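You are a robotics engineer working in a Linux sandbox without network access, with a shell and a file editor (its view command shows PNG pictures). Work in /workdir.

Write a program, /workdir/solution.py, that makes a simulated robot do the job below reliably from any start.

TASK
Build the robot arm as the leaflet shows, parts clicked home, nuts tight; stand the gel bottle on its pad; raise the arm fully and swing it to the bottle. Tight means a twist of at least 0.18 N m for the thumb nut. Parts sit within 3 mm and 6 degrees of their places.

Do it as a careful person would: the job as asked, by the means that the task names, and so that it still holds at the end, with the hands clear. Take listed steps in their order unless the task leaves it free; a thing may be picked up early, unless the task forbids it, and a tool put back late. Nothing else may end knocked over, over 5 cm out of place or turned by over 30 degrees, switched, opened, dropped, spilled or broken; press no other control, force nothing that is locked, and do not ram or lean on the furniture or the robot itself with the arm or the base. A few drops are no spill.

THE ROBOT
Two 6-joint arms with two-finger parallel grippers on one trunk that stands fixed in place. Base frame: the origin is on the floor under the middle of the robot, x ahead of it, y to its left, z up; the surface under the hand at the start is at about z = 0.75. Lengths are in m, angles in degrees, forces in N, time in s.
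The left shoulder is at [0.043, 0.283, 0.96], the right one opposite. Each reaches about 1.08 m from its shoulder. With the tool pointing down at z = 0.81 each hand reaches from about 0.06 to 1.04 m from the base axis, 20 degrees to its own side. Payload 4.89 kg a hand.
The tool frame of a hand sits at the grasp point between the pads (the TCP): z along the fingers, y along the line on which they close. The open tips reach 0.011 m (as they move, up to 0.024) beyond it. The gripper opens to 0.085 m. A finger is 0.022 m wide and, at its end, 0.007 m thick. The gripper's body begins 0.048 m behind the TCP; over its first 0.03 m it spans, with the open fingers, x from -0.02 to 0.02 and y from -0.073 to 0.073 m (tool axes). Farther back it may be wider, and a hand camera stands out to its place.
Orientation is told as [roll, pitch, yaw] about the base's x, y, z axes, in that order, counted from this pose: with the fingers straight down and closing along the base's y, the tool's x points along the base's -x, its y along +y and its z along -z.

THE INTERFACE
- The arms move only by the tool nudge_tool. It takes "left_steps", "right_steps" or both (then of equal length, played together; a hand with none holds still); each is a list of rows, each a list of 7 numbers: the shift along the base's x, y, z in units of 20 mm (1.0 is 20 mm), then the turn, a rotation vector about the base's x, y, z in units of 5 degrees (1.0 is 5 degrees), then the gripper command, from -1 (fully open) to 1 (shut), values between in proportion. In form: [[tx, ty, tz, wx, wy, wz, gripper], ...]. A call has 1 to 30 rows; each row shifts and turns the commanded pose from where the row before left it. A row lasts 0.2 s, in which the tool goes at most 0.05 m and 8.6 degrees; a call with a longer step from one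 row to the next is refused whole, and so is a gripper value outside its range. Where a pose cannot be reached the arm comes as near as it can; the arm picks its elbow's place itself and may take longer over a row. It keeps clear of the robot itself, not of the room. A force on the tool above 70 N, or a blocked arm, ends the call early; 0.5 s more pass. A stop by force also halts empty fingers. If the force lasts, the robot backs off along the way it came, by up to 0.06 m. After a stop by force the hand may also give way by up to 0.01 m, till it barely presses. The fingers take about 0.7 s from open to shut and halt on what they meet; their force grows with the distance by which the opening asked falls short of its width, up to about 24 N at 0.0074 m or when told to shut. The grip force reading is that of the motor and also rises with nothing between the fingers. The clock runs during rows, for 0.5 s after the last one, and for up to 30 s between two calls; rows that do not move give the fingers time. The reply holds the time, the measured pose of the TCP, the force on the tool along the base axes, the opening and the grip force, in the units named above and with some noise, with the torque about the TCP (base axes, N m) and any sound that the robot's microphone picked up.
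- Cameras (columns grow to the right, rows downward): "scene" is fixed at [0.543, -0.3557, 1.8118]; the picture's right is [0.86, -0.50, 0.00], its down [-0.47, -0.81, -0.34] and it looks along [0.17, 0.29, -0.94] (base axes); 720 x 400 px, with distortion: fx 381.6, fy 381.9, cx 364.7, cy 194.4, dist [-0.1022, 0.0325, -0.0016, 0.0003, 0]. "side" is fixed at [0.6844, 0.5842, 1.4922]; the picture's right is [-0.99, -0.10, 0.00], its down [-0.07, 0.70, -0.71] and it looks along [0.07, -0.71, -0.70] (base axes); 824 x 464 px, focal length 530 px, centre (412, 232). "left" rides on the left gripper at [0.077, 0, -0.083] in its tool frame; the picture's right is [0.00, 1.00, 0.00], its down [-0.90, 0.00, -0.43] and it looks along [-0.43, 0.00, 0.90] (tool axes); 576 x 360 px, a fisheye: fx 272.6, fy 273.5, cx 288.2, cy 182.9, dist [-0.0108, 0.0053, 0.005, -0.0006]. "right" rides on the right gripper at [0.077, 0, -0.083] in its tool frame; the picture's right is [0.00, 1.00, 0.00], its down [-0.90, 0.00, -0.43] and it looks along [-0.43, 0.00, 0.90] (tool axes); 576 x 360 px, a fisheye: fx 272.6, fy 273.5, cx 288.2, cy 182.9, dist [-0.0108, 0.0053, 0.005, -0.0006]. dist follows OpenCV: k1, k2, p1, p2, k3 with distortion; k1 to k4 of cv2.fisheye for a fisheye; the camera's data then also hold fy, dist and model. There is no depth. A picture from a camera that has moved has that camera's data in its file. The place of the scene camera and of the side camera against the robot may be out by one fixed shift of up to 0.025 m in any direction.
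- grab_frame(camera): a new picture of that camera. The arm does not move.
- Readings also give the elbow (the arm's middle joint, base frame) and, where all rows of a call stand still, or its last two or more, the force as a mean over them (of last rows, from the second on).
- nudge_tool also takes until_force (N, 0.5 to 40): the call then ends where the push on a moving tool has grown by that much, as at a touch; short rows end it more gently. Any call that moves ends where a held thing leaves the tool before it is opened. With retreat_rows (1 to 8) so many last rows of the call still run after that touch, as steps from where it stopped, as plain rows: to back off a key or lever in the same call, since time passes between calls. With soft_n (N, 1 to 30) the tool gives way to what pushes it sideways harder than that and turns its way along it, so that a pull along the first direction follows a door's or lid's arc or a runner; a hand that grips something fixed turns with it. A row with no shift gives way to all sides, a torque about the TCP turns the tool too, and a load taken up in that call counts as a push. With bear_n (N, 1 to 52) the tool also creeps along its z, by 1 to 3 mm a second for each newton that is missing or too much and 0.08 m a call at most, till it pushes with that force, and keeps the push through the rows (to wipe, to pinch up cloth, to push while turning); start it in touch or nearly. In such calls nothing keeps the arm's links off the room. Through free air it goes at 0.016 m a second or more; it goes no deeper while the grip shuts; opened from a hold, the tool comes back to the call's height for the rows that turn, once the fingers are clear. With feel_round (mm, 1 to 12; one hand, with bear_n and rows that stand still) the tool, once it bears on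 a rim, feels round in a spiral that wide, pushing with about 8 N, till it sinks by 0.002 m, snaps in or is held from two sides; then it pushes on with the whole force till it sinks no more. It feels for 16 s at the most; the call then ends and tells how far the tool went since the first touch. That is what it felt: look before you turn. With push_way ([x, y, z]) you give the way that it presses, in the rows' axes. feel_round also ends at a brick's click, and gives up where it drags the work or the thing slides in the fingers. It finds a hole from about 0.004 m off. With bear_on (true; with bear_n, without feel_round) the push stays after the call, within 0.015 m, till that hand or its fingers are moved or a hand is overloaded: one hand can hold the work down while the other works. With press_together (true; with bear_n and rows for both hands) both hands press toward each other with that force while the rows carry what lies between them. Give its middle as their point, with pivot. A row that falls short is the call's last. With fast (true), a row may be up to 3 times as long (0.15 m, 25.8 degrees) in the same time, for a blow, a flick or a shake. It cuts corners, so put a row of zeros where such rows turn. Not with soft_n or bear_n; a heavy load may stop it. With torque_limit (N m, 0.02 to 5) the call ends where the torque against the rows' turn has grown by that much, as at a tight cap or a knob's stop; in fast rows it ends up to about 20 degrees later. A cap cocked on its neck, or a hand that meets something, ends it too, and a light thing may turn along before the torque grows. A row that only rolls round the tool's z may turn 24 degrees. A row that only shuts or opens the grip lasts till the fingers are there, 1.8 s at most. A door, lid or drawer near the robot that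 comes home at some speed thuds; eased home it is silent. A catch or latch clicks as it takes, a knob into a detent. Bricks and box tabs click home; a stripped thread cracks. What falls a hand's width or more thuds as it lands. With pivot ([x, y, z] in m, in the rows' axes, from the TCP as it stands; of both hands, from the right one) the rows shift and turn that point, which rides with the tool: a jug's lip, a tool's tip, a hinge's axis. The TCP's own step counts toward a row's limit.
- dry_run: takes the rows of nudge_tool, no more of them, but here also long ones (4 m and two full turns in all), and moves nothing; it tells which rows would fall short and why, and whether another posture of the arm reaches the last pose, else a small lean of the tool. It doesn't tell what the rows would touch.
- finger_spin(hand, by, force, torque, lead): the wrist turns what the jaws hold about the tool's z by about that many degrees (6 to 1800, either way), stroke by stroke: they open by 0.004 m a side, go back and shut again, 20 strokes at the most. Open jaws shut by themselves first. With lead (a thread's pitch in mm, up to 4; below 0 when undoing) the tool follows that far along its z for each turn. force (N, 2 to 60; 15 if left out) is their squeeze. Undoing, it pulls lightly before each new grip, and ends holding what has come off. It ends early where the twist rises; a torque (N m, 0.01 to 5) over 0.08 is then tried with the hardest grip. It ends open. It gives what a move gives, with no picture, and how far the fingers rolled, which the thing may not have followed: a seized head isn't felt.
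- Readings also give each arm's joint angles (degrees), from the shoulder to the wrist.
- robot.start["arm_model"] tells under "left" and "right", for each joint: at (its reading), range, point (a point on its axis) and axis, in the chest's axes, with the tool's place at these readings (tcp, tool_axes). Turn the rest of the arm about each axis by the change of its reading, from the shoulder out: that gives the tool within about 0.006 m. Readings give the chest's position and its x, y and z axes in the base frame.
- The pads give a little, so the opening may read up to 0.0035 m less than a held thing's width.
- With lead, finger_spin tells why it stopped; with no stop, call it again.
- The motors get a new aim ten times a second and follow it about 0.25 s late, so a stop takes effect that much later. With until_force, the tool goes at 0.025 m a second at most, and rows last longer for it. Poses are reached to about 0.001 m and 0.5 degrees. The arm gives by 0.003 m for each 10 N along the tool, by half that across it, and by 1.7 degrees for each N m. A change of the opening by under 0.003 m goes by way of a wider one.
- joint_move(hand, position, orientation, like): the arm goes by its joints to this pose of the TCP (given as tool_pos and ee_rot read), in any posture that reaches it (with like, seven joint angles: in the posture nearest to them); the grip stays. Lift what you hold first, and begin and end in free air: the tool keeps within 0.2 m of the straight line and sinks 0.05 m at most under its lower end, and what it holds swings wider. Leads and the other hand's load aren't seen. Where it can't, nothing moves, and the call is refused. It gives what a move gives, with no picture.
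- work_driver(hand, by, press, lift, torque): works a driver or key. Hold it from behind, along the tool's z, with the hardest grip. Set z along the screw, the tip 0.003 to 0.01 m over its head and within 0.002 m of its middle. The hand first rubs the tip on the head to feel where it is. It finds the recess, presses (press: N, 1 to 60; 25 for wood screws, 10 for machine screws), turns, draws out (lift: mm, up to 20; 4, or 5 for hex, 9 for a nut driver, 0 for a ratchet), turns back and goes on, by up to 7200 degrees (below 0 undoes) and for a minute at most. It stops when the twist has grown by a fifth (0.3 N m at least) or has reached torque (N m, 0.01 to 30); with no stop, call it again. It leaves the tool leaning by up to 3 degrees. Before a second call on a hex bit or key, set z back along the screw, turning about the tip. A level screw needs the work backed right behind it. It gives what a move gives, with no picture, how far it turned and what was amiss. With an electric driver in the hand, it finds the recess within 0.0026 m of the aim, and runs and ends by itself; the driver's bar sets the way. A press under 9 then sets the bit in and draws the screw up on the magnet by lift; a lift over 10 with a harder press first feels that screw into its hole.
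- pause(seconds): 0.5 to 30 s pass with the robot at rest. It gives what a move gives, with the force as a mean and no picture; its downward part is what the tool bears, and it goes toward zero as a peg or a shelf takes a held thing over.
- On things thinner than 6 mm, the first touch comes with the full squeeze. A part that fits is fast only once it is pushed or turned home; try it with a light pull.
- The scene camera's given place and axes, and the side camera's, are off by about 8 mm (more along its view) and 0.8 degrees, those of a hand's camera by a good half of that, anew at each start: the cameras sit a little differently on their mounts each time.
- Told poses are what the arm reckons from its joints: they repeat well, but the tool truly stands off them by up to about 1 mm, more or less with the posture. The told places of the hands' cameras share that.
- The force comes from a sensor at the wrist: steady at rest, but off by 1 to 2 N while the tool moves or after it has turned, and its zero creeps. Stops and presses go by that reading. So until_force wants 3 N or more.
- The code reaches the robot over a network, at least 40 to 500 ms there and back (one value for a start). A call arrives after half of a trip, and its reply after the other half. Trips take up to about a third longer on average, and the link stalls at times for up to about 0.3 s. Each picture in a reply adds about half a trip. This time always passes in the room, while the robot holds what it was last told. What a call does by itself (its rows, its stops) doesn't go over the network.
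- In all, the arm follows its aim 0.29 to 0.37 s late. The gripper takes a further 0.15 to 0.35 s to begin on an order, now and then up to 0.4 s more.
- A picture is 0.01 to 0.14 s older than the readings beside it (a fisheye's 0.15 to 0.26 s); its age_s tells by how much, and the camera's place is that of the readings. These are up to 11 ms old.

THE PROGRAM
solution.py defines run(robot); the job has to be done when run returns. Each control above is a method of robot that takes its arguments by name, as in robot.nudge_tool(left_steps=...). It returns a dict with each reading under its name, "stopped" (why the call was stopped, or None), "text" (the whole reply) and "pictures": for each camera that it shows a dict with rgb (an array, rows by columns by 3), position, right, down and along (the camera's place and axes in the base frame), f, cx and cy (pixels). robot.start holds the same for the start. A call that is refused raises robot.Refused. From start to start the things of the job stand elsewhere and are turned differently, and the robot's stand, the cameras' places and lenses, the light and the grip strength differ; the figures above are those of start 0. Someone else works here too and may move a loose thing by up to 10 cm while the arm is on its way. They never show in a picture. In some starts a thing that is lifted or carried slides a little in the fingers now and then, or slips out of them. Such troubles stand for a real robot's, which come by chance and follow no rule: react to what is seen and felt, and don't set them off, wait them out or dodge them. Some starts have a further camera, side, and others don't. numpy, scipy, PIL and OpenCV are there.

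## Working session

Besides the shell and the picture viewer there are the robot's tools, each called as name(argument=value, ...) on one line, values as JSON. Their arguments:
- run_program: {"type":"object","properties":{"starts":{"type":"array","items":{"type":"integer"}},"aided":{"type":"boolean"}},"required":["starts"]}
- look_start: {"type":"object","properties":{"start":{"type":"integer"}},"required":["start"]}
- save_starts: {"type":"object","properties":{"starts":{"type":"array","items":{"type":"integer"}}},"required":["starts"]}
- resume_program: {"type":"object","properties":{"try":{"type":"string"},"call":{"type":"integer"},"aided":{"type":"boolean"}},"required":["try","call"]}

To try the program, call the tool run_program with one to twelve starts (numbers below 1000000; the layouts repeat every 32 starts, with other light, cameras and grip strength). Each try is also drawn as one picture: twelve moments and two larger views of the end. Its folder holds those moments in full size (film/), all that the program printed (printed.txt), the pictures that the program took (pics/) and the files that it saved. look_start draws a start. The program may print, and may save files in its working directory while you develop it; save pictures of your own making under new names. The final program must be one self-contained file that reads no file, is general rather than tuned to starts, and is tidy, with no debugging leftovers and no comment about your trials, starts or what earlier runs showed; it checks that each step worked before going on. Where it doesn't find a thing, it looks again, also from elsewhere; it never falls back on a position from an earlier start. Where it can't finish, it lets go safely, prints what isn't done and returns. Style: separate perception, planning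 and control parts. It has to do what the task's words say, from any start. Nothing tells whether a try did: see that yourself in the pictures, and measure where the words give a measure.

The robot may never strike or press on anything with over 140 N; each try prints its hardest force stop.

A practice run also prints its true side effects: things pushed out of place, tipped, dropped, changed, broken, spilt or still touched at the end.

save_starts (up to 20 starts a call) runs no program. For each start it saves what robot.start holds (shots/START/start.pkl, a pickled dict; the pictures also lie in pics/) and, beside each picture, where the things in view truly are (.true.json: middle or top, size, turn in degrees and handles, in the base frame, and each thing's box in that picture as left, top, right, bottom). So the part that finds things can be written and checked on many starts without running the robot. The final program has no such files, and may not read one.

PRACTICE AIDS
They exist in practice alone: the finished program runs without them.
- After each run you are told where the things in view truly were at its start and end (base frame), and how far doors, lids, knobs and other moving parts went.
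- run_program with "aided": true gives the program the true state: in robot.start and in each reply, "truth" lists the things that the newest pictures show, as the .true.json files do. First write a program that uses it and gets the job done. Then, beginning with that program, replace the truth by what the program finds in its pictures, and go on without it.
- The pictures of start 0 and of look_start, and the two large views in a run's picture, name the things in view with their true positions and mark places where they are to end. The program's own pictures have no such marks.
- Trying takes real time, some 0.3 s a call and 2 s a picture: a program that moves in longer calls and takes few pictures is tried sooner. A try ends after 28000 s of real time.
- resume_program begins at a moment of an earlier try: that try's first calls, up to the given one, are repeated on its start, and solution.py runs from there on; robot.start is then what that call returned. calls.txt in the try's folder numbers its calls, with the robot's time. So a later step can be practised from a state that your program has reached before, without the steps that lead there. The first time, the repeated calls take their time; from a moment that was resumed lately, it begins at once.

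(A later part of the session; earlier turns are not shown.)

```bash
cd /workdir && cat src/47_world.py src/50_clutter.py src/52_tracking.py src/55_terrain.py
```

```text
# --------------------------------------------------------------------------------------
# Perception: where everything lies
# --------------------------------------------------------------------------------------

@dataclass(eq=False)
class Part:
    kind: Kind
    pose: np.ndarray
    flat: bool = False
    merit: float = 0.0
    seat: np.ndarray = None

    @property
    def seated(self):
        return self.seat is not None

    @property
    def middle(self):
        return apply(self.pose, self.kind.shape.middle)


FOOTING = Shape(PLATE, 3.0, 12.0)
SWIVEL = Shape(TURNTABLE, 2.0, 12.0)
LEVER = Shape(UPPER_ARM, 2.0, 12.0)


def _tiers(base, raised, swung):
    """The poses of the plate, the turntable and the upper arm."""
    return base, base @ swing_pose(swung), base @ arm_pose(raised, swung)


def _tier(seat):
    return int(np.searchsorted([TURNTABLE_TOP, ARM_TOP], seat[2, 3], "right"))


class World:
    """What is believed of the room. Parts with a seat ride on the base."""

    def __init__(self, base, board):
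        self.base, self.board = base, board
        self.front = apply(board, BOARD.corners)[:, 0].min()
        self.raised = self.swung = 0.0
        self.parts = []
        self.clutter = None

    def mounted(self):
        """The base's pieces and the parts on it, as shapes with their seats."""
        pieces = [(FOOTING, 0, np.eye(4)), (SWIVEL, 1, np.eye(4)), (LEVER, 2, np.eye(4))]
        return pieces + [(p.kind.shape, _tier(p.seat), p.seat) for p in self.parts if p.seated]

    def place(self, seat):
        return _tiers(self.base, self.raised, self.swung)[_tier(seat)] @ seat

    def move(self, base, raised, swung):
        self.base, self.raised, self.swung = base, raised, swung
        for part in self.parts:
            if part.seated:
                part.pose = self.place(part.seat)

    def explain_clutter(self, part):
        """Strikes out the clutter where this part has been found to lie."""
        cells = np.indices(self.clutter.shape).reshape(2, -1).T * 5 + np.array(WORKSPACE)[:, 0]
        points = apply(inv(part.pose), np.c_[cells, np.full(len(cells), part.middle[2])])
        self.clutter[part.kind.shape.distance(points).reshape(self.clutter.shape) < 18] = TABLE

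    def vacancies(self, kind):
        taken = [p.seat[:3, 3] for p in self.parts if p.seated]
        return [s for s in kind.seats if not any(np.allclose(s[:3, 3], at) for at in taken)]

    def things(self, but=()):
        """Shapes with their poses."""
        pieces = zip((FOOTING, SWIVEL, LEVER), _tiers(self.base, self.raised, self.swung))
        return [*pieces, *((p.kind.shape, p.pose) for p in self.parts if p not in but)]

    def screens(self, but=()):
        return [(shape, T, 0.0) for shape, T in self.things(but)]

    def level(self, points):
        """The height of the table, the board or the base plate under these points."""
        points = np.atleast_2d(points)
        heights = np.full(len(points), TABLE)
        for solid, T in ((BOARD.solids[0], self.board), (PLATE[0], self.base)):
            over = np.all(np.abs(apply(inv(T), points)[:, :2]) < solid.outline.max(0), 1)
            heights[over] = T[2, 3] + solid.high
        return heights


@dataclass
class Sighting:
    pose: np.ndarray
    flat: bool
    weight: float
    merit: float


def merit_of(fit, matcher):
    """How well edges and paints bear a fit out: about 0.8 for the real thing."""
    return fit.support + 0.2 * min(matcher.agreement(fit.pose)[0], 1.2)


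class Search:
    """The search for the pose of one loose part in a few pictures."""

    def __init__(self, kind, evidences, world, but=()):
        self.kind, self.world = kind, world
        self.matcher = Matcher(kind.shape, evidences)
        self.views, self.screens = [e.view for e in evidences], world.screens(but)

    def levelled(self, T):
        """The nearest pose in which the part lies flat on the ground."""
        T, shape = self.kind.levelled(self.kind.unrolled(T)), self.kind.shape
        ground = self.world.level(apply(T, shape.middle))[0]
        return shift(0, 0, ground - apply(T, shape.corners)[:, 2].min()) @ T

    def lies_flat(self, T):
        corners = self.kind.shape.corners
        return np.abs(apply(self.levelled(T), corners) - apply(T, corners)).max() < 1.8

    def fit(self, T, flat, reach=4.0):
        shape = self.kind.shape
        freedom = [3, 3, 0.4, 0.1, 0.1, 8] if flat else [3, 3, 3, 8, 8, 8]
        fit = fit_edges(shape, self.levelled(T) if flat else T, self.views, freedom, reach,
                        self.screens)
        weight = fit.weight + 0.03 * self.matcher.paint_scores([fit.pose])[0]
        likelihood = (1.06 if flat else 1) * self._plausibility(fit.pose)
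        return Sighting(self.kind.unrolled(fit.pose), flat, weight + (likelihood - 1) * abs(weight),
                        merit_of(fit, self.matcher))

    def _plausibility(self, T):
        """Less than one for a pose that floats, is sunk into the ground or is upside down."""
        points = apply(T, self.kind.shape.patches[:, :3])
        gap = min(BOARD.distance(apply(inv(self.world.board), points)).min(),
                  (points[:, 2] - self.world.level(points)).min())
        return 1 - min(0.3, 0.04 * max(abs(gap - 0.5) - 2, 0)) - 0.12 * (T[2, 2] < -0.7)

    def _leanings(self, T):
        """T turned about its middle to all headings, and leaning every way by up to 50 degrees."""
        middle = shift(apply(T, self.kind.shape.middle))
        poses = [T @ turn(axis, a, self.kind.shape.middle) for axis in (X, Y, Z)
                 for a in (-45, -30, -15, 15, 30, 45) if abs(T[2, :3] @ axis) < 0.7]
        turns = middle @ twists(np.outer(np.arange(0, 360, 10), np.eye(6)[5])) @ inv(middle)
        return (turns[:, None] @ np.array([T] * 3 + poses)).reshape(-1, 4, 4)

    def near(self, place, least=0.3):
        """The best sighting near the place among those whose paints agree so well, or None."""
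        matcher, shape = self.matcher, self.kind.shape
        ground = self.world.level(place)[0]
        sightings = []
        for down in self.kind.downs:
            T = self.kind.rest(down)
            perch = place[2] - apply(T, shape.solids[0].corners)[:, 2].mean()
            T = shift(0, 0, perch if perch > ground + 20 else ground) @ T
            poses = matcher.placings(T, place, shape.solids[0].corners, 15)
            T = matcher.evolve(poses, matcher.paint_scores, 5, 4, keep=8, brood=6)
            if matcher.agreement(T)[0] < least:
                continue
            T = matcher.evolve(self._leanings(T), matcher.scores, 2.5, 8)
            sightings += [self.fit(T, flat, 3) for flat in (True, False)]
        if not sightings:
            return None
        best = max(sightings, key=lambda s: s.weight)
        for axis in (Z, X) * int(best.merit > 0.35):
            T = best.pose @ turn(axis, 180, shape.solids[0].corners.mean(0) * Z)
            best = max(best, self.fit(T, best.flat, 3), key=lambda s: s.weight)
        return best


def candidates(kind, evidences, world, region, count, highest):
    """Parts of this kind as they may lie in the region."""
    spot = kind.shape.solids[0]
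    heights = TABLE + spot.corners[:, 2].mean() + np.arange(2, highest, 10)
    for place in blobs(spot.paint, evidences, region, heights, 6, count):
        showing = best_for(evidences, place, 4)
        sighting = showing and Search(kind, showing, world).near(place)
        if sighting:
            yield Part(kind, sighting.pose, sighting.flat, sighting.merit)


def overlap(a, b):
    """Whether two parts claim the same room."""
    inside = b.kind.shape.distance(apply(inv(b.pose) @ a.pose, a.kind.shape.patches[:, :3])) < 2
    return inside.mean() > 0.25


def find_parts(kinds, views, world, region=WORKSPACE, highest=25):
    """Adds to the world what it can find of these kinds; returns the kinds still missing."""
    missing = list(kinds)
    evidences = [Evidence(v, world.things()) for v in views]
    for count, least in ((3, 0.72), (8, 0.66), (16, 0.6)):
        found = [part for kind in dict.fromkeys(missing)
                 for part in candidates(kind, evidences, world, region, count, highest)]
        for part in sorted(found, key=lambda p: -p.merit * p.kind.shape.radius ** 0.1):
            if (part.merit > least and part.kind in missing
                    and not any(overlap(part, p) or overlap(p, part) for p in world.parts)):
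                missing.remove(part.kind)
                world.parts.append(part)
                for evidence in evidences:
                    evidence.account_for(part.kind.shape, part.pose)
    return missing


def find_clutter(views, world):
    """How high unknown things may stand on each cell of a 5 mm grid over the workspace.

    A place is free if the views look through it onto the bare table or onto known things.
    """
    xs, ys = (np.arange(low + 2.5, high, 5, dtype=np.float32) for low, high in WORKSPACE)
    grid = np.dstack(np.meshgrid(xs, ys, indexing="ij"))
    maps = []
    for view in views:
        evidence = Evidence(view)
        redness, warmth = (evidence.colour - PAINTS["wood"][0][1]).transpose(2, 0, 1)[1:]
        bare = (np.abs(redness - 0.02) < 0.13) & (np.abs(warmth - 0.1) < 0.23)
        for shape, T in world.things() + [(BOARD, world.board)]:
            bare |= view.silhouette(shape.solids, T, 3)
        maps.append(np.dstack([bare & evidence.open, evidence.open]).astype(np.float32))
    heights = np.zeros(grid.shape[:2], np.float32)
    standing = grid[..., 0] > world.front + 30
    for height in (8, 16, 25, 35, 45, 55, 65, 80, 100, 125, 150, 190):
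        points = np.dstack([grid, np.full_like(heights, TABLE + height)])
        free, seen = sum(sample(m, v.project(points)) for m, v in zip(maps, views)).transpose(2, 0, 1)
        standing &= free < np.maximum(0.8, 0.2 * seen)
        heights[standing] = height + 5
    return ndimage.grey_closing(ndimage.grey_opening(heights, 2), 5) + TABLE


# --------------------------------------------------------------------------------------
# Perception: close looks at things whose places are roughly known
# --------------------------------------------------------------------------------------

def examine(part, views, world):
    """Finds out how a loose part lies. False if it isn't where it was."""
    evidences = [Evidence(v, world.things([part])) for v in views]
    search = Search(part.kind, evidences, world, [part])
    sightings = [search.fit(part.pose, flat, 6) for flat in (True, False)]
    sightings.append(search.near(apply(part.pose, part.kind.solids[0].corners.mean(0)), -0.7))
    best = max(filter(None, sightings), key=lambda s: s.weight)
    if not best.flat and search.lies_flat(best.pose):
        best = search.fit(best.pose, True, 3)
    part.merit = best.merit
    if best.merit < 0.28:
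        return False
    part.pose, part.flat = best.pose, best.flat
    return True


def correction(part, view, world):
    """The small move that brings the part's believed pose to the one seen, or None."""
    shape = part.kind.shape
    doubt = [2, 2, 0.3, 0.1, 0.1, 3] if part.flat else [2, 2, 0.7, 1.5, 1.5, 3]
    fit = fit_edges(shape, part.pose, [view], doubt, 7, world.screens([part]))
    matcher = Matcher(shape, [Evidence(view, world.things([part]))])
    there = merit_of(fit, matcher) > 0.2 and np.linalg.norm(fit.values[:3]) < 5
    return fit.pose @ inv(part.pose) if there else None


def fit_held(part, view, world):
    """The fit of a part between the pads: as it was taken, or as it has clearly slid since."""
    def fit(doubt, x=0, z=0, pitch=0):
        return fit_edges(part.kind.shape, part.pose, [view], doubt, 6, world.screens([part]),
                         view.tool, (x, 0, z, 0, pitch, 0))

    unmoved = fit([1.5, 0.6, 0.8, 0.2, 1.2 if part.flat else 3, 0.2])
    slid = max((fit([6, 0.6, 4, 0.2, 8, 0.2], *start) for start in
                itertools.product((0, -4, 4), (0, -3, 4), (0, -9, 9))), key=lambda f: f.weight)
    return slid if slid.weight > unmoved.weight + 0.05 * unmoved.wanted + 3 else unmoved


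def track_base(world, views, play=(1.0, 1.0), reach=6):
    """Follows small moves of the base and its joints. False if it isn't where it was."""
    shapes, tiers, seats = zip(*world.mounted())

    def state(values):
        return world.base @ twist(values[:6]), world.raised + values[6], world.swung + values[7]

    def poses_for(values):
        poses = _tiers(*state(values))
        return [poses[tier] @ seat for tier, seat in zip(tiers, seats)]

    screens = [(p.kind.shape, p.pose, 1.0) for p in world.parts if not p.seated]
    fit = adjust(shapes, poses_for, [2, 2, 0.5, 0.02, 0.02, 0.7, *play], views, reach, screens)
    if fit.support < 0.3:
        return False
    world.move(*state(fit.values))
    return True


def read_joints(world, views):
    """Finds how far the arm is raised and swung, wherever it stands."""
    solids = [s.moved(seat) for shape, tier, seat in world.mounted() if tier == 2
              for s in shape.solids]
    matcher = Matcher(Shape(solids, 4.0, 6.0), [Evidence(v) for v in views])
    angles = list(itertools.product(np.arange(0, RAISED + 1, 1.25), np.arange(-3, SWUNG + 2, 1.5)))
    scores = matcher.paint_scores([world.base @ arm_pose(*a) for a in angles])
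    world.move(world.base, *angles[np.argmax(scores)])
    return track_base(world, views, (3, 3), 8) and track_base(world, views, (2, 2), 4)


def sight_seat(kind, seat, view, world):
    """Where the seat is, judged by the part that it lies on, if it lies on one."""
    for host in world.parts:
        if host.seated and host.kind is kind.host:
            fit = fit_edges(host.kind.shape, host.pose, [view], [0.6, 0.6, 0.2, 0.05, 0.05, 0.5], 3,
                            world.screens([host]))
            return fit.pose @ inv(host.seat) @ seat
    return world.place(seat)


def misfit(part, views, world):
    """How far a part's corners stand off their places, at most; infinite if it isn't there."""
    shape = part.kind.shape
    doubt = [0.7, 0.7, 4, 2, 2, 1]
    fits = [fit_edges(shape, part.pose, views, doubt, 4, world.screens([part]), part.pose,
                      (0, 0, height, 0, 0, 0)) for height in (0, 3.5, 7)]
    fit = max(fits, key=lambda f: f.weight - 0.3 * f.values[2])
    if fit.support < 0.3:
        return np.inf
    return np.abs(apply(inv(part.pose) @ fit.pose, shape.corners) - shape.corners).max()


# --------------------------------------------------------------------------------------
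# Planning: what is in the way
# --------------------------------------------------------------------------------------

class Terrain:
    """The heights of the room on a 1 mm grid: known things tightly and widely, and clutter."""

    ORIGIN = np.array([WORKSPACE[0][0], WORKSPACE[1][0]], np.float32)

    def __init__(self, world, but=()):
        self.clutter = np.kron(world.clutter, np.ones((5, 5), np.float32))
        self.tight = np.full(self.clutter.shape, TABLE + 0.8, np.float32)
        for shape, T in world.things(but) + [(BOARD, world.board)]:
            for solid in shape.solids:
                self._stamp(solid, T)
        self.wide = cv2.dilate(self.tight, cv2.getStructuringElement(cv2.MORPH_ELLIPSE, (11, 11)))
        self.everything = cv2.dilate(np.maximum(self.wide, self.clutter), np.ones((13, 13)))

    def _stamp(self, solid, T, grown=0.8):
        corners = apply(T, solid.corners)[:, :2] - self.ORIGIN
        low = np.clip(corners.min(0) - 2, 0, self.tight.shape).astype(int)
        high = np.clip(corners.max(0) + 3, 0, self.tight.shape).astype(int)
        normals = solid.planes[:, :3] @ T[:3, :3].T
        offsets = solid.planes[:, 3] + normals @ (T[:3, 3] - [*self.ORIGIN, 0]) + grown
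        x, y = np.ogrid[low[0]:high[0], low[1]:high[1]]
        top, bottom = np.inf, -np.inf
        for (nx, ny, nz), offset in zip(normals, offsets):
            z = (offset - nx * x - ny * y) / (nz if abs(nz) > 1e-5 else 1e-5)
            top, bottom = (top, np.maximum(bottom, z)) if nz < -1e-5 else (np.minimum(top, z), bottom)
        window = self.tight[low[0]:high[0], low[1]:high[1]]
        window[:] = np.maximum(window, np.where(top >= bottom, top, 0))

    def under(self, heights, points):
        cells = np.rint(points[..., :2] - self.ORIGIN).astype(int)
        return heights[np.clip(cells[..., 0], 0, heights.shape[0] - 1),
                       np.clip(cells[..., 1], 0, heights.shape[1] - 1)]

    def clearance(self, heights, points):
        """How far the lowest of each row of points is above these heights."""
        return (points[..., 2] - self.under(heights, points)).min(-1)


def carried(poses, points):
    """The points under each of the poses."""
    poses = np.asarray(poses, np.float32)
    return np.float32(points) @ poses[..., :3, :3].swapaxes(-1, -2) + poses[..., None, :3, 3]
```

```bash
cd /workdir && cat src/60_arm.py src/62_grasps.py src/65_routes.py
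```

```text
# --------------------------------------------------------------------------------------
# Planning: what an arm reaches
# --------------------------------------------------------------------------------------

DOWN = pose(np.diag([-1.0, 1.0, -1.0]))


class Arm:
    """The geometry of one arm in its elbow-up posture."""

    UPPER, LOWER, WRIST, TOOL, OFFSET = 425.0, 392.0, 100.0, 242.0, 134.0
    ROLL_LIMIT, OVERREACH = 168.0, 350.0

    def __init__(self, start, side):
        self.side = side
        self.sign = 1 if side == "left" else -1
        chest = np.array(start["chest position"]) * 1000
        self.shoulder = chest + np.array(start["arm_model"][side]["point"][0]) * 1000
        self.rest = shift(430, self.sign * 560, 1120) @ DOWN

    def _wrist(self, at, z):
        """The arm's stretch, its sideways axis, the wrist's axis and its first joint's place."""
        centre = at - self.TOOL * z - self.shoulder
        radius = np.maximum(np.hypot(centre[..., 0], centre[..., 1]), self.OFFSET + 1)
        bearing = (np.arctan2(centre[..., 1], centre[..., 0])
                   + self.sign * np.arcsin(self.OFFSET / radius))
        ahead = np.stack([np.cos(bearing), np.sin(bearing), 0 * bearing], -1)
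        across = np.cross(Z, ahead)
        axis = unit(np.cross(z, across))
        joint = centre - self.WRIST * axis
        return np.hypot(dot(joint, ahead), joint[..., 2]), across, axis, joint + self.shoulder

    def roll(self, T):
        y, z = T[..., :3, 1], T[..., :3, 2]
        axis = self._wrist(T[..., :3, 3], z)[2]
        return np.degrees(np.arctan2(dot(y, axis), dot(y, np.cross(axis, z))))

    def tool_pose(self, at, z, roll):
        axis = self._wrist(at, z)[2]
        y = np.cos(np.radians(roll)) * np.cross(axis, z) + np.sin(np.radians(roll)) * axis
        return pose(np.array([np.cross(y, z), y, z]).T, at)

    def slack(self, T):
        """By how many mm the arm could stretch further; negative where it can't take the pose."""
        at, z = T[..., :3, 3], T[..., :3, 2]
        stretch, across, _, joint = self._wrist(at, z)
        awkward = ((np.abs(self.roll(T)) > self.ROLL_LIMIT) | (np.abs(dot(z, across)) > 0.9)
                   | (stretch < 260) | (joint[..., 2] < TABLE + 120)
                   | (self.sign * at[..., 1] < -self.OVERREACH))
        return np.where(awkward, -1000.0, self.UPPER + self.LOWER - 2 - stretch)

    def wrist_points(self, T):
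        """Points on the undersides of the wrist's three housings."""
        at, z = T[..., :3, 3], T[..., :3, 2]
        _, across, _, joint = self._wrist(at, z)
        centres = [at - self.TOOL * z, at - (self.TOOL + 40) * z, joint, joint - 30 * self.sign * across,
                   joint + 80 * self.sign * across, joint + 150 * self.sign * across]
        ring = np.array([[0, 0, -50], [38, 0, -30], [-38, 0, -30], [0, 38, -30], [0, -38, -30]])
        return np.concatenate([c[..., None, :] + ring for c in centres], -2)

    def drawn_in(self, T, slack=12.0):
        """The pose, moved toward the shoulder till the arm has that much slack."""
        at, z, roll = T[:3, 3].copy(), T[:3, 2], self.roll(T)
        for _ in range(4):
            excess = self._wrist(at, z)[0] - (self.UPPER + self.LOWER - 2 - slack)
            if excess > 0:
                at[:2] -= unit((at - self.TOOL * z - self.shoulder)[:2]) * excess * 1.05
        return self.tool_pose(at, z, roll)

    def path(self, A, B, step, step_angle=8.0):
        """Poses from A to B in even steps; the last joint turns the way that its range allows."""
        first, last = self.roll(A), self.roll(B)
        count = int(np.ceil(max(np.linalg.norm(B[:3, 3] - A[:3, 3]) / step, 1)))
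        while True:
            poses = [self.tool_pose(A[:3, 3] + s * (B[:3, 3] - A[:3, 3]),
                                    unit(A[:3, 2] + s * (B[:3, 2] - A[:3, 2])),
                                    first + s * (last - first))
                     for s in np.arange(1, count + 1) / count]
            widest = max(np.linalg.norm(rotvec(Q @ inv(P))) for P, Q in zip([A] + poses, poses))
            if widest <= step_angle:
                return poses
            count = int(count * widest / step_angle) + 1

    def look_pose(self, target, distance, bearing, slant):
        """The tool's pose that shows the target a little above the fingers in the picture."""
        aim = turn(Z, bearing) @ turn(Y, -slant)
        eye = np.asarray(target, float) + distance * aim[:3, 2]
        camera = shift(eye) @ aim @ turn(Y, -9) @ pose(np.array([Y, X, -Z]).T)
        return camera @ inv(HAND_CAMERA)


# --------------------------------------------------------------------------------------
# Planning: grasps, and the ways of a part from where it lies to its seat
# --------------------------------------------------------------------------------------

PLAY = 7.0


class Grasps:
    """All ways to take a kind of part: the tool's pose in its frame, the width and a cost."""

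    def __init__(self, kind):
        rows = [row for middle, size, axes in kind.holds for axis in axes
                for row in self._around(kind, np.array(middle), np.array(size), "xyz".index(axis))]
        self.poses, self.widths, self.costs = (np.array(column) for column in zip(*rows))

    @staticmethod
    def _around(kind, middle, size, axis):
        y, u, v = np.roll(np.eye(3), -axis, 0)
        width = size[axis]
        face = np.mgrid[-0.475:0.48:0.05, -0.475:0.48:0.05].reshape(2, -1).T @ [u * size, v * size]
        body = np.vstack(hand_points(width + PLAY))
        for a in np.radians([*range(0, 360, 15), *((177, 183) if kind is NUT else ())]):
            z = np.cos(a) * u + np.sin(a) * v
            x = np.cross(y, z)
            bites = np.unique(np.minimum([12, 7.5, 4.5, 2, -0.5, -2], np.abs(z) @ size / 2 - 2))
            if kind is CELL and axis == 1 or kind is NUT and abs(z[2]) < 0.9:
                bites = bites[bites >= 2]
            asides = (0, -6, 6) if np.abs(x) @ size < 25 else (0,)
            for bite, aside, side in itertools.product(bites, asides, (1, -1)):
                on_pad = (np.abs(face @ x - aside) < 11) & (face @ z < bite)
                area = on_pad.mean() * (u @ size) * (v @ size)
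                G = pose(np.array([side * x, side * y, z]).T,
                         middle + aside * x + (bite - tip_reach(width - 2)) * z)
                if area > (25 if width > 60 else 60) and kind.shape.distance(apply(G, body)).min() > 2:
                    lever = abs(middle[0] - kind.shape.middle[0])
                    yield G, width, 90 / area + lever / 100 + abs(aside) / 20 + (width > 45) / 2


grasps_of = functools.lru_cache(None)(Grasps)


def way_out(T):
    """The direction in which open fingers leave a part: as upright as their pads allow."""
    y = T[..., :3, 1]
    return unit(Z - y * y[..., 2:])


def grasp_costs(kind, P, arms, terrain, rough=False):
    """What each grasp of the part at the pose P costs for each arm; infinite where it can't be.

    A rough reckoning knows of nothing in the way but the ground, and so never says too much.
    """
    grasps = grasps_of(kind)
    costs = np.full((len(arms), len(grasps.poses)), np.inf, np.float32)
    up = P[2, :3] @ grasps.poses[:, :3, :3]
    index = np.flatnonzero((up[:, 2] < -0.2) & (np.abs(up[:, 1]) < 0.58))
    tools, widths = P @ grasps.poses[index], grasps.widths[index]
    shared = grasps.costs[index] + 1.6 * np.arccos(np.minimum(-up[index, 2], 1)) + 5 * up[index, 1] ** 2
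    ground = apply(P, kind.shape.corners)[:, 2].min()
    for width in np.unique(widths):
        these = widths == width
        if rough:
            lowest = (tools[these, 2, :3] @ _outermost(width).T).min(1) + tools[these, 2, 3]
            shared[these] += np.where(lowest > ground + 1, 0, np.inf)
        else:
            shared[these] += _crowding(tools[these], width, terrain)
    tools, index, shared = (a[np.isfinite(shared)] for a in (tools, index, shared))
    for row, arm in zip(costs, arms):
        slack = np.minimum(arm.slack(tools), arm.slack(shift(0, 0, 40) @ tools) + 8)
        cost = shared + 0.08 * np.maximum(25 - slack, 0) + (np.abs(arm.roll(tools)) / 160) ** 6
        cost += np.maximum(-arm.sign * tools[:, 1, 3], 0) / 600
        if not rough:
            slack[terrain.clearance(terrain.wide, arm.wrist_points(tools)) < 12] = -1
        row[index] = np.where(slack > 1, cost, np.inf)
    return costs.ravel()


@functools.lru_cache(None)
def _outermost(width):
    points = np.vstack([*hand_points(width + PLAY), gripper_shape(width - 2).corners[:24]])
    return points[np.unique(np.argmax(SIGHTS @ points.T, 1))]


def _crowding(tools, width, terrain):
    """The cost of what stands near the hand at these poses."""
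    ends, rest = (carried(tools, points) for points in hand_points(width + PLAY))
    shut = carried(tools, gripper_shape(width - 2).corners[:24])
    backed = ends + 15 * np.float32(way_out(tools))[:, None]
    tight = np.min([terrain.clearance(terrain.tight, p) for p in (ends, shut, backed)], 0)
    fingers, body = (terrain.clearance(terrain.wide, p) for p in (ends, rest))
    unknown = np.minimum(*(terrain.clearance(terrain.clutter, p) for p in (ends, rest)))
    cost = (np.clip(-fingers, 0, 4) / 4 + np.clip(1.5 - tight, 0, 1.5) / 3
            + np.clip(10 - body, 0, 10) / 6 + np.clip(-unknown / 3, 0, 12))
    return np.where((tight > 0.2) & (body > 1.5), cost, np.inf)


def free_spots(world, terrain, count=12):
    """Places with level, bare ground around them, the roomiest first."""
    ground = np.maximum(terrain.tight, terrain.clutter)[::4, ::4]
    cells = np.indices(ground.shape).reshape(2, -1).T * 4 + terrain.ORIGIN
    points = np.c_[cells, np.zeros(len(cells))]
    level = world.level(points).reshape(ground.shape)
    off_board = np.abs(points[:, :2] - world.board[:2, 3]) - [170, 440]
    bare = (ground < level + 1.5) & (ndimage.minimum_filter(level, 3) == level)
    bare &= level < TABLE + BOARD_TOP + 5
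    bare &= ((points[:, 0] > world.front) & (off_board.max(1) < 0)).reshape(ground.shape)
    room = ndimage.distance_transform_edt(bare).ravel() * 4
    spots = []
    while len(spots) < count and room.max() > 24:
        spots.append(np.r_[cells[np.argmax(room)], level.ravel()[np.argmax(room)]])
        room[np.linalg.norm(cells - spots[-1][:2], axis=1) < 70] = 0
    return spots


def _resting_cost(kind, P, terrain):
    """The cost of setting a part down at P, where its ground should be level and free."""
    corners = apply(P, kind.shape.corners)
    ground = corners[:, 2].min()
    points = apply(P, kind.shape.patches[:, :3])
    around = np.vstack([points + [x, y, 0] for x, y in ((8, 8), (8, -8), (-8, 8), (-8, -8))])
    heights = np.maximum(*(terrain.under(h, around) for h in (terrain.tight, terrain.clutter)))
    if np.abs(heights - ground - 0.8).max() > 1.5:
        return np.inf
    tall = np.ptp(corners[:, 2]) / (kind.shape.high - kind.shape.low).min()
    return 0.3 * tall + 1.5 * np.mean(terrain.under(terrain.everything, around) > ground + 12)


@dataclass
class Transfer:
    """One carry: a part that has the pose start is taken at start @ grasp and brought to goal."""
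    arm: Arm
    start: np.ndarray
    grasp: np.ndarray
    width: float
    goal: np.ndarray
    seat: np.ndarray
    cost: float


def plan_transfer(part, seats, world, arms, shunned=()):
    """The first carry of the cheapest way to one of the seats, by way of free spots if need be.

    seats: poses in the base's frame. shunned: poses of the tool that have failed before.
    """
    kind, terrain, grasps = part.kind, Terrain(world, [part]), grasps_of(part.kind)
    seats = [seat @ S for seat in seats for S in kind.symmetries]
    goals = [world.place(seat) for seat in seats]
    places = np.array([_seating_costs(kind, P, arms, terrain) for P in goals])
    plans = []
    for share in (0, 0.5, 1):
        righted = blend(part.pose, kind.levelled(part.pose), share)
        righted[:3, 3] += part.middle - apply(righted, kind.shape.middle)
        starts = [righted @ S for S in kind.symmetries]
        picks = np.array([grasp_costs(kind, P, arms, terrain) for P in starts]) + 8 * share
        for (row, P), T in itertools.product(zip(picks, starts), shunned):
            row += np.tile(np.abs((P @ grasps.poses - T)[:, :3, 1:3]).max((1, 2)) < 0.3, len(arms)) * 3
        pick = picks.min(0)
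        steady = part.flat or share == 0 and kind.shape.radius > 30 and kind is not SHOULDER
        direct = pick + places.min(0) + (0 if part.flat else 1 if steady else 30)
        k, cost = np.argmin(direct), direct.min()
        goal, seat = goals[np.argmin(places[:, k])], seats[np.argmin(places[:, k])]
        if cost > 9 and np.isfinite(pick.min()):
            detour = _detour(kind, pick, places.min(0), world, arms, terrain)
            if detour[0] < cost:
                (cost, k, goal), seat = detour, None
        arm, g = divmod(k, len(grasps.poses))
        plans.append(Transfer(arms[arm], starts[np.argmin(picks[:, k])], grasps.poses[g],
                              grasps.widths[g], goal, seat, cost))
        if part.flat or cost < 16:
            break
    best = min(plans, key=lambda plan: plan.cost)
    return best if np.isfinite(best.cost) else None


def _seating_costs(kind, P, arms, terrain):
    """As grasp_costs, but a part is pressed home with the tool upright or leaning but little."""
    grasps = grasps_of(kind)
    lean = np.degrees(np.arccos(np.clip(-grasps.poses[:, 2, 2], -1, 1)))
    lever = np.linalg.norm((grasps.poses @ [0, 0, 18, 1])[:, :2] - kind.holds[0][0][:2], axis=1)
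    extra = (lean / 35) ** 2 + (lever / 15) ** 2
    if kind is NUT:
        extra = np.where(lean + lever < 5, 3 * lean, np.inf)
    extra[(lean > 50) | (grasps.widths > 60)] = np.inf
    return grasp_costs(kind, P, arms, terrain) + np.tile(extra, len(arms))


def _detour(kind, pick, place, world, arms, terrain):
    """The cost, the first grasp and the first stop of the best way with stops on free spots."""
    stops = [shift(spot) @ turn(Z, a) @ kind.rest(down) for spot in free_spots(world, terrain)
             for down in kind.downs for a in range(0, 360, 30)]
    stays = np.array([_resting_cost(kind, P, terrain) + 3 for P in stops])
    stops, stays = [P for P, c in zip(stops, stays) if np.isfinite(c)], stays[np.isfinite(stays)]
    if not stops:
        return np.inf, None, None
    costs = np.array([grasp_costs(kind, P, arms, terrain, rough=True) for P in stops])
    checked = set()
    while True:
        onward, values = [place], []
        for _ in range(3):
            values.append((costs + onward[-1]).min(1) + stays)
            onward.append((costs + values[-1][:, None]).min(0))
        totals = pick + np.array(onward[1:])
        count, first = np.unravel_index(np.argmin(totals), totals.shape)
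        if not np.isfinite(totals.min()):
            return np.inf, None, None
        chain, k = [], first
        for left in range(count, -1, -1):
            chain.append(np.argmin(costs[:, k] + values[left]))
            k = np.argmin(costs[chain[-1]] + onward[left])
        if checked.issuperset(chain):
            return totals.min(), first, stops[chain[0]]
        for n in set(chain) - checked:
            costs[n] = grasp_costs(kind, stops[n], arms, terrain)
        checked.update(chain)


def plan_put_away(arm, part, held, world):
    """A pose on a free spot in which the part can be left, held as it is."""
    kind, terrain = part.kind, Terrain(world, [part])
    lying = kind.levelled(part.pose)
    lying = shift(-apply(lying, kind.shape.middle) * [1, 1, 0]) @ lying
    lying = shift(0, 0, -apply(lying, kind.shape.corners)[:, 2].min()) @ lying

    def cost(P):
        tool = P @ inv(held)
        reach = min(arm.slack(tool), arm.slack(shift(0, 0, 40) @ tool))
        return (min(_resting_cost(kind, P, terrain), 20) + min(_crowding(tool[None], 40, terrain)[0], 20)
                + 50 * (reach < 0) + np.linalg.norm(P[:3, 3] - part.middle) / 200)

    return min((shift(spot) @ turn(Z, a) @ lying for spot in free_spots(world, terrain)
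                for a in range(0, 360, 30)), key=cost)


# --------------------------------------------------------------------------------------
# Planning: ways through the air, and places to look from
# --------------------------------------------------------------------------------------

def hand_hull(gap):
    return np.vstack(hand_points(min(85, 5 * round(gap / 5 + 0.5))))


def headroom(arm, poses, hull, terrain):
    """How far the hand, with these points in its frame, and the wrist are above everything."""
    poses = np.asarray(poses)
    return np.minimum(terrain.clearance(terrain.everything, carried(poses, hull)),
                      terrain.clearance(terrain.everything, arm.wrist_points(poses)))


def lifted(T, height):
    return shift(0, 0, height) @ T


def hover_over(arm, T, hull, terrain):
    """The pose on the way out from the grasp T at which the hand is above everything."""
    poses = np.array([shift(way_out(T) * distance) @ T for distance in range(20, 160, 5)])
    clear = headroom(arm, poses, hull, terrain) > 5
    return arm.drawn_in(poses[np.argmax(clear) if clear.any() else -1], 0)


def route(arm, A, B, hull, terrain, margin):
    """Waypoints from A to B: up, across at a height that clears everything, and down."""
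    level = max(A[2, 3], B[2, 3])
    ends = [lifted(T, level - T[2, 3]) for T in (A, B)]
    lowest = headroom(arm, ends[:1] + arm.path(*ends, 10), hull, terrain).min()
    return [arm.drawn_in(lifted(T, max(margin - lowest, 0)), 0) for T in ends] + [B]


def widest_opening(T, width, terrain, most):
    """The widest opening, up to so much more than the width, that the fingers have room for."""
    for play in (20, 16, 13, 10):
        opening = min(width + play, 85)
        ends, rest = (carried(T, points) for points in hand_points(opening))
        if play <= most and min(terrain.clearance(terrain.wide, rest),
                                *(terrain.clearance(terrain.tight, ends + aside * T[:3, 1])
                                  for aside in (-1.5, 0, 1.5))) > 0:
            return opening
    return width + PLAY


def viewpoints(arm, shape, T, screens, terrain, now, distance):
    """Up to two poses of the tool that show the posed shape well and from different sides."""
    target = apply(T, shape.middle)
    points = apply(T, shape.patches[::3, :3])
    options = []
    for bearing, slant in itertools.product(range(0, 360, 30), (15, 32, 46)):
        ways = np.array([arm.look_pose(target, distance + more, bearing, slant)
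                         for more in (0, 20, 45, 75, 110, 160)])
        fine = (arm.slack(ways) > 8) & (headroom(arm, ways, hand_hull(85), terrain) > 15)
        if not fine.any():
            continue
        tool = ways[np.argmax(fine)]
        eye = (tool @ HAND_CAMERA)[:3, 3]
        hidden = np.zeros(len(points), bool)
        for screen, S, _ in screens:
            if np.linalg.norm(apply(S, screen.middle) - target) < screen.radius + shape.radius + 90:
                hidden |= screen.hides(apply(inv(S), points), apply(inv(S), eye), -1)
        sight = unit(eye - target)
        broadside = np.linalg.norm(np.cross(sight, Z)) ** 2 - (sight @ T[:3, 0]) ** 2
        worth = (0.5 * broadside - 1.5 * hidden.mean() - np.linalg.norm(eye - target) / 200
                 - abs(slant - 35) / 150 - abs(arm.roll(tool)) / 1000)
        options.append((worth, sight, tool))
    if len(options) < 2:
        return [tool for _, _, tool in options]
    first = max(options, key=lambda o: o[0])
    second = max(options, key=lambda o: o[0] + min(angle(o[1], first[1]), 65) / 50)
    return sorted((first[2], second[2]), key=lambda tool: abs(arm.roll(tool) - arm.roll(now)))


def plan_arm_move(arms, world, raised, swung):
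    """The arm and the grasp, in the upper arm's frame, to bring the kit's arm to these angles."""
    holds = [(-18, 56)] + [(40, 66)] * (not world.vacancies(NUT))
    grasps = np.array([shift(x, LINE, z + 4) @ turn(Y, pitch) @ shift(0, 0, tip_reach(28) - 4)
                       @ turn(Z, flip) @ DOWN for (x, z), pitch, flip
                       in itertools.product(holds, range(-30, 31, 6), (0, 180))])
    costs = np.tile(np.abs(grasps[:, 0, 2]) * 2 - grasps[:, 0, 3] / 60, (len(arms), 1))
    now = world.raised, world.swung
    for angles in (raised, swung), (raised, now[1]), now:
        world.move(world.base, *angles)
        terrain, tools = Terrain(world), world.base @ arm_pose(*angles) @ grasps
        costs += np.minimum(_crowding(tools, 32, terrain), 100) / 3
        for row, arm in zip(costs, arms):
            slack = np.minimum(arm.slack(tools), arm.slack(shift(0, 0, 30) @ tools) + 5)
            row += 0.05 * np.maximum(30 - slack, 0) + 3 * np.maximum(3 - slack, 0)
            row += (np.abs(arm.roll(tools)) / 160) ** 6
    arm, grasp = np.unravel_index(np.argmin(costs), costs.shape)
    return arms[arm], grasps[grasp]
```

```bash
cd /workdir && cat src/70_control.py src/75_rig.py; cat dev/tracer.py; cat solution.py
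```

```text
# --------------------------------------------------------------------------------------
# Control: the hands
# --------------------------------------------------------------------------------------

class Setback(Exception):
    """A step didn't work out; it may be tried again."""


class Hand:
    """One hand: its latest readings, what it holds, and the calls that move it.

    The pose is kept in step with the hand's camera, and moves count from the last aim.
    """

    def __init__(self, robot, side):
        self.robot, self.side = robot, side
        self.arm = Arm(robot.start, side)
        self.camera = Camera()
        self.opening = 85.0
        self.sounds = ""
        self.bias = np.zeros(3)
        self.load = self.held = None
        self.read(robot.start)

    def read(self, reply, aim=None):
        def value(name):
            return np.array(reply[f"{self.side}_{name}"], float)

        rot = Rotation.from_euler("xyz", value("ee_rot"), degrees=True).as_matrix()
        self.arrive(pose(rot, value("tool_pos") * 1000 + self.bias) @ DOWN)
        self.gap = float(value("finger_gap")) * 1000
        self.force = value("ft_force")
        self.stopped = reply["stopped"] or ""
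        self.sounds += " ".join(line for line in reply["text"].splitlines() if "heard" in line)
        if aim is not None and not self.stopped and "out of reach" not in reply["text"]:
            self.aim = aim

    def arrive(self, T):
        self.pose = self.aim = T
        if self.load:
            self.load.pose = T @ self.held

    def rows(self, poses):
        return [[*((B[:3, 3] - A[:3, 3]) / 20), *(rotvec(B @ inv(A)) / 5), 1 - 2 * self.opening / 85]
                for A, B in zip([self.aim, *poses], poses)]

    def follow(self, poses, rest=0, **options):
        """Goes through the poses, one a row. False if the robot ended the move early."""
        poses = poses + [poses[-1] if poses else self.aim] * rest
        for first in range(0, len(poses), 30):
            some = poses[first:first + 30]
            rows = np.array(self.rows(some)).tolist()
            self.read(self.robot.nudge_tool(**{f"{self.side}_steps": rows}, **options),
                      None if "bear_n" in options else some[-1])
            if self.load and ("left the tool" in self.stopped or self.gap < 3):
                raise Setback(f"the {self.load.kind.name} slipped out of the fingers")
            if self.stopped:
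                return False
        return True

    def way(self, goals, step):
        poses = [self.aim]
        for goal in goals:
            poses += self.arm.path(poses[-1], goal, step)
        return poses[1:]

    def move(self, *goals, step=30.0, rest=2):
        """A move through free air."""
        if not self.follow(self.way(goals, step), rest):
            raise Setback(self.stopped)

    def feel(self, *goals, force, step=4.0):
        """A slow move that ends at a touch. True if it touched."""
        return not self.follow(self.way(goals, step), 2, until_force=force)

    def press(self, force, way, **options):
        return self.follow([], 4, bear_n=force, push_way=[float(v) for v in way], **options)

    def grip(self, opening):
        self.opening = opening
        self.follow([], 3)

    def spin(self, degrees, torque):
        """Turns a nut clockwise, stroke by stroke. True if the twist rose to that torque."""
        self.load = None
        self.read(self.robot.finger_spin(hand=self.side, by=degrees, force=15, torque=torque,
                                         lead=THREAD_PITCH))
        self.opening = self.gap
        return "torque" in self.stopped

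    def look(self):
        picture = self.robot.grab_frame(camera=self.side)["pictures"][self.side]
        view = View(picture, self.camera, self.gap)
        self.bias = self.bias + (view.tool - self.pose)[:3, 3]
        self.arrive(view.tool)
        return view

    def hull(self):
        """Points on the hand and on what it holds, in the tool's frame."""
        points = hand_hull(max(self.gap, self.opening))
        if self.load:
            points = np.vstack([points, apply(self.held, self.load.kind.shape.patches[:, :3])])
        return points


def move_together(hands, goals):
    ways = [hand.way([goal], 40) for hand, goal in zip(hands, goals)]
    count = max(len(way) for way in ways) + 2
    rows = [np.array(h.rows(way + way[-1:] * (count - len(way)))) for h, way in zip(hands, ways)]
    for first in range(0, count, 30):
        reply = hands[0].robot.nudge_tool(**{f"{hand.side}_steps": r[first:first + 30].tolist()
                                             for hand, r in zip(hands, rows)})
        for hand in hands:
            hand.read(reply)


# --------------------------------------------------------------------------------------
# Control: going about the room and looking at it
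# --------------------------------------------------------------------------------------

# Places from which both hands look down on the table: x, the left hand's y, the right hand's y.
STATIONS = [(550, 50, -480), (550, 280, -200), (740, 280, -200), (880, 280, -250),
            (860, 80, -480), (720, 50, -480)]
FURTHER_STATIONS = [(640, 380, -100), (820, 380, -100), (820, -100, -600), (640, -100, -600)]


class Rig:
    """The two hands, of which one works at a time, and what they have seen of the room."""

    def __init__(self, robot):
        self.hands = [Hand(robot, side) for side in ("left", "right")]
        self.arms = [hand.arm for hand in self.hands]
        self.world = None

    def travel(self, hand, goal, margin=20):
        terrain = Terrain(self.world, [hand.load])
        hand.move(*route(hand.arm, hand.pose, goal, hand.hull(), terrain, margin))

    def park(self, hand):
        if np.linalg.norm((hand.pose - hand.arm.rest)[:3, 3]) > 20:
            hand.move(hand.arm.drawn_in(lifted(hand.pose, max(1000 - hand.pose[2, 3], 0)), 0),
                      hand.arm.rest, step=40, rest=0)

    def engage(self, arm):
        """The hand of this arm, with the other one out of its way."""
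        hand, other = sorted(self.hands, key=lambda h: h.arm is not arm)
        self.park(other)
        return hand

    def sweep(self, stations, height=1000):
        views = []
        for x, *ys in stations:
            move_together(self.hands, [arm.drawn_in(shift(x, y, height) @ DOWN)
                                       for arm, y in zip(self.arms, ys)])
            views += [hand.look() for hand in self.hands]
        return views

    def survey(self):
        """Finds the base, fits the cameras' mounts to it, and finds the board and the parts."""
        views = self.sweep(STATIONS)
        for hand in self.hands:
            balance(hand.camera, [v for v in views if v.camera is hand.camera])
        base = find_base(views)
        if base is None:
            base = find_base(views + self.sweep(FURTHER_STATIONS))
        if base is None:
            raise Setback("the base isn't to be seen")
        overview, fits = list(views), []
        for arm in self.arms:
            hand = self.engage(arm)
            target = apply(base, BASE.middle) + [0, 40 * arm.sign, 0]
            for bearing, slant in ((80, 25), (0, 40), (-85, 35)):
                hand.move(arm.drawn_in(arm.look_pose(target, 240, bearing, slant)))
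                views.append(hand.look())
            fits.append(calibrate(hand.camera, [v for v in views if v.camera is hand.camera], base))
        if min(fit.support for fit in fits) < 0.4:
            raise Setback("the base doesn't look as it should")
        base = blend(fits[0].pose, fits[1].pose, 0.5)
        self.world = World(base, find_board([Evidence(v, [(BASE, base)]) for v in overview], base))
        find_parts(LEAFLET, views, self.world)
        self.world.clutter = find_clutter(views, self.world)

    def look_at(self, hand, shape, T, but=(), distance=150):
        """Two close views of the posed shape."""
        hand.opening = 85.0
        views = []
        for tool in viewpoints(hand.arm, shape, T, self.world.screens(but), Terrain(self.world),
                               hand.pose, distance):
            self.travel(hand, tool)
            views.append(hand.look())
        return views

    def nearer_hand(self, place):
        return self.engage(self.arms[int(place[1] < 0)])

    def seek(self, kind, place):
        """Looks for a part about the place, if there is one, then everywhere. True if found."""
        world = self.world
        if place is not None:
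            hand, views = self.nearer_hand(place), []
            hand.opening = 85.0
            for bearing, slant in ((0, 8), (100, 25), (-100, 25), (10, 35)):
                tool = hand.arm.look_pose([*place[:2], TABLE + 20], 280, bearing, slant)
                self.travel(hand, hand.arm.drawn_in(tool))
                views.append(hand.look())
            track_base(world, views)
            region = [(at - 150, at + 150) for at in place[:2]]
            if not find_parts([kind], views, world, region, 105):
                return True
        for hand in self.hands:
            self.park(hand)
        views = self.sweep(STATIONS + FURTHER_STATIONS, 980)
        return not find_parts([kind], views, world, WORKSPACE, 105)
"""dev wrapper: runs src with logging to log.txt and pickles of perception calls"""
import sys; sys.path.insert(0,'/workdir/dev')
import lib, copy, traceback, os
from lib import *
LOG=None; T0=time.time(); STATE=dict(calls=0,truth={},n=0,pic=0)
def log(*a):
    print(f'{STATE["calls"]:3d}',*a,file=LOG,flush=True)
def r(v,k=1): return '['+' '.join(f'{x+0:g}' for x in np.round(np.asarray(v,float),k))+']'
def pack(x):
    if isinstance(x,View): return ('view',dict(pic=x.pic,mount=x.camera.mount,cast=x.camera.cast,tool=x.tool,gap=x.gap,num=x.num))
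    if isinstance(x,Part): return ('part',dict(kind=LEAFLET.index(x.kind),pose=x.pose.copy(),flat=x.flat,seat=x.seat,id=id(x)))
    if isinstance(x,Kind): return ('kind',LEAFLET.index(x))
    if isinstance(x,World): return ('world',dict(base=x.base,board=x.board,raised=x.raised,swung=x.swung,parts=[pack(p) for p in x.parts],clutter=None if x.clutter is None else (x.clutter-750).astype(np.uint8)))
    if isinstance(x,list): return ('list',[pack(v) for v in x])
    if isinstance(x,Arm): return ('arm',dict(x.__dict__))
    return ('raw',x)
def record(name,describe):
    f=getattr(lib,name)
    def g(*a,**k):
        STATE['n']+=1; n=STATE['n']; packed=[pack(x) for x in a]
        pickle.dump((name,packed,k),open(f'rec/{n:03d}_{name}.pkl','wb'))
        before=[copy.copy(x) if isinstance(x,(Part,World)) else x for x in a]
        t=time.process_time(); out=f(*a,**k)
        log(f'#{n} {name}',describe(out,a,before),f'{time.process_time()-t:.0f}s' if time.process_time()-t>2 else '')
        return out
    setattr(lib,name,g)
def d_part(p): return f'{p.kind.name} {r(p.middle,0)} yaw {heading(p.pose):.0f} tilt {angle(p.pose[:3,2],Z):.0f}'+(' flat' if p.flat else '')
def d_plan(t,a,b):
    if t is None: return 'NONE'
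    A,B=t.start@t.grasp,t.goal@t.grasp
    return f'{t.arm.side} w{t.width:.0f} lean {angle(A[:3,2],-Z):.0f}/{angle(B[:3,2],-Z):.0f} cost {t.cost:.1f} slack {t.arm.slack(A):.0f}/{t.arm.slack(B):.0f}'+(' seat '+r(t.seat[:3,3],0) if t.seat is not None else ' STOP '+r(t.goal[:3,3],0))
def d_base(o,a,b):
    return f'{o} {r(untwist(inv(b[0].base)@a[0].base)[[0,1,2,5]])} joints {a[0].raised:.1f} {a[0].swung:.1f}'
class Proxy:
    def __init__(self,robot): self.r=robot; self.start=robot.start; self.Refused=robot.Refused
    def __getattr__(self,name):
        def f(**k):
            try: o=getattr(self.r,name)(**k)
            except self.r.Refused as e: log('REFUSED',name,e); raise
            STATE['calls']+=1
            extra=[l for l in o['text'].split('\n') if 'out of reach' in l or 'heard' in l or 'rolled' in l]
            if (o['stopped'] and 'force on the tool changed' not in o['stopped']) or extra: log('   !',(o['stopped'] or '')[:90],' | '.join(extra)[:170])
            if 'clock' in o: STATE['reply']=o
            return o
        return f
def install():
    vi=View.__init__
    def init(self,picture,camera,gap):
        vi(self,picture,camera,gap); STATE['pic']+=1; self.num=STATE['calls']; self.gap=gap
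        self.pic={k:v for k,v in picture.items() if k!='rgb'}; self.pic['rgb']=f'rec/p{self.num}.png'; save(self.pic['rgb'],self.rgb)
    View.__init__=init
    record('examine',lambda o,a,b:f'{o} {d_part(a[0])} moved {np.linalg.norm(a[0].middle-b[0].middle):.1f} merit {a[0].merit:.2f}')
    record('correction',lambda o,a,b:'NONE' if o is None else r(np.r_[apply(o,a[0].middle)-a[0].middle,rotvec(o)]))
    record('fit_held',lambda o,a,b:f'{r(o.values)} support {o.support:.2f}')
    record('track_base',d_base); record('read_joints',d_base)
    record('sight_seat',lambda o,a,b:r(untwist(inv(a[3].place(a[1]))@o)))
    record('misfit',lambda o,a,b:f'{o:.1f}')
    record('plan_transfer',d_plan)
    record('find_parts',lambda o,a,b:f'missing {[k.name for k in o]} '+'; '.join(f'{d_part(p)} {p.merit:.2f}' for p in a[2].parts[-(len(a[0])-len(o)):] if len(a[0])>len(o) and len(a[0])<13))
    cal=lib.calibrate
    def calibrate(c,v,b):
        o=cal(c,v,b); log('calibrate',r(untwist(c.mount),2),r(untwist(o.pose)),f'{o.support:.2f}'); return o
    lib.calibrate=calibrate
    def method(cls,name,before=None,after=None):
        f=getattr(cls,name)
        def g(self,*a,**k):
            if before: before(self,*a,**k)
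            o=f(self,*a,**k)
            if after: after(o,self,*a,**k)
            return o
        setattr(cls,name,g)
    def rel(h,T): return r(np.r_[(h.pose-T)[:3,3],rotvec(h.pose@inv(T))])
    def feel(o,h,*g,**k): log('   feel',o,rel(h,g[-1]),'F',r(h.force))
    def press(o,h,f,w,**k): log('   press',f,k or '',rel(h,STATE['tool']),'F',r(h.force))
    method(Hand,'feel',after=feel); method(Hand,'press',after=press)
    method(Hand,'spin',after=lambda o,h,*a,**k:log('   spin',o,r((h.pose-STATE['tool'])[:3,3]),'F',r(h.force),f'roll {h.arm.roll(h.pose):.0f}'))
    method(Hand,'grip',after=lambda o,h,g:g==0 and log(f'   grip {h.gap:.1f}'))
    method(Builder,'push_home',before=lambda b,h,k,T:(STATE.update(tool=T),log('   above',rel(h,T))))
    method(Builder,'fit',before=lambda b,k:(log(f'=== {k.name} t={time.time()-T0:.0f} clock={STATE["reply"]["clock"]:.0f}'),snapshot(b)))
    method(Builder,'pose_arm',before=lambda b,*a:(log('=== pose_arm',a),snapshot(b)))
    def pr(*a): log('SAY',*a); print(STATE['calls'],*a)
    lib.print=pr
def snapshot(b):
    pickle.dump(dict(world=pack(b.world),cams=[(h.camera.mount,h.camera.cast) for h in b.rig.hands],openings=[h.opening for h in b.rig.hands]),open(f'rec/state{STATE["calls"]}.pkl','wb'))
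def unpack(x,run,parts):
    t,v=x
    if t=='view':
        pic=dict(v['pic']); pic['rgb']=cv2.imread(f'{run}/{pic["rgb"]}')[...,::-1].copy()
        w=View(pic,Camera(v['mount'],v['cast']),v['gap']); w.num=v['num']; return w
    if t=='part': return parts.setdefault(v['id'],Part(LEAFLET[v['kind']],v['pose'],v['flat'],0,v['seat']))
    if t=='kind': return LEAFLET[v]
    if t=='world':
        w=World(v['base'],v['board']); w.raised,w.swung=v['raised'],v['swung']; w.parts=[unpack(p,run,parts) for p in v['parts']]
        w.clutter=None if v['clutter'] is None else v['clutter'].astype(np.float32)+750; return w
    if t=='list': return [unpack(p,run,parts) for p in v]
    if t=='arm': a=Arm.__new__(Arm); a.__dict__.update(v); return a
    return v
def rundir(run): return glob.glob(f'/workdir/runs/{run}*')[0]
def load(run,n):
    run=rundir(run); name,packed,k=pickle.load(open(glob.glob(f'{run}/rec/{n:03d}_*.pkl')[0],'rb')); parts={}
    return [unpack(x,run,parts) for x in packed]
def main(robot,resume=None):
    global LOG
    os.makedirs('rec',exist_ok=True); LOG=open('log.txt','w'); install(); STATE['reply']=robot.start
    if resume:
        run,call=resume; st=pickle.load(open(f'{rundir(run)}/rec/state{call}.pkl','rb')); STATE['calls']=call
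        steps=Builder.steps
        def later(b):
            b.rig.world=unpack(st['world'],None,{})
            for h,c,o in zip(b.rig.hands,st['cams'],st['openings']): h.camera.mount,h.camera.cast=c; h.opening=o
            s=steps(b); done=sum(p.seated for p in b.world.parts); idx=[i for i,x in enumerate(s) if x[0].startswith('fit')]
            return s[idx[done-1]+1 if done else 1:]
        Builder.steps=later
    try: lib.run(Proxy(robot))
    except Exception: log(traceback.format_exc()); raise
    log(f'END t={time.time()-T0:.0f} cpu={time.process_time():.0f} mem={__import__("resource").getrusage(0).ru_maxrss//1024}')
import os; os.environ['OMP_NUM_THREADS']='1'
import sys; sys.path.insert(0,'/workdir/dev')
import tracer
def run(robot): tracer.main(robot)
```

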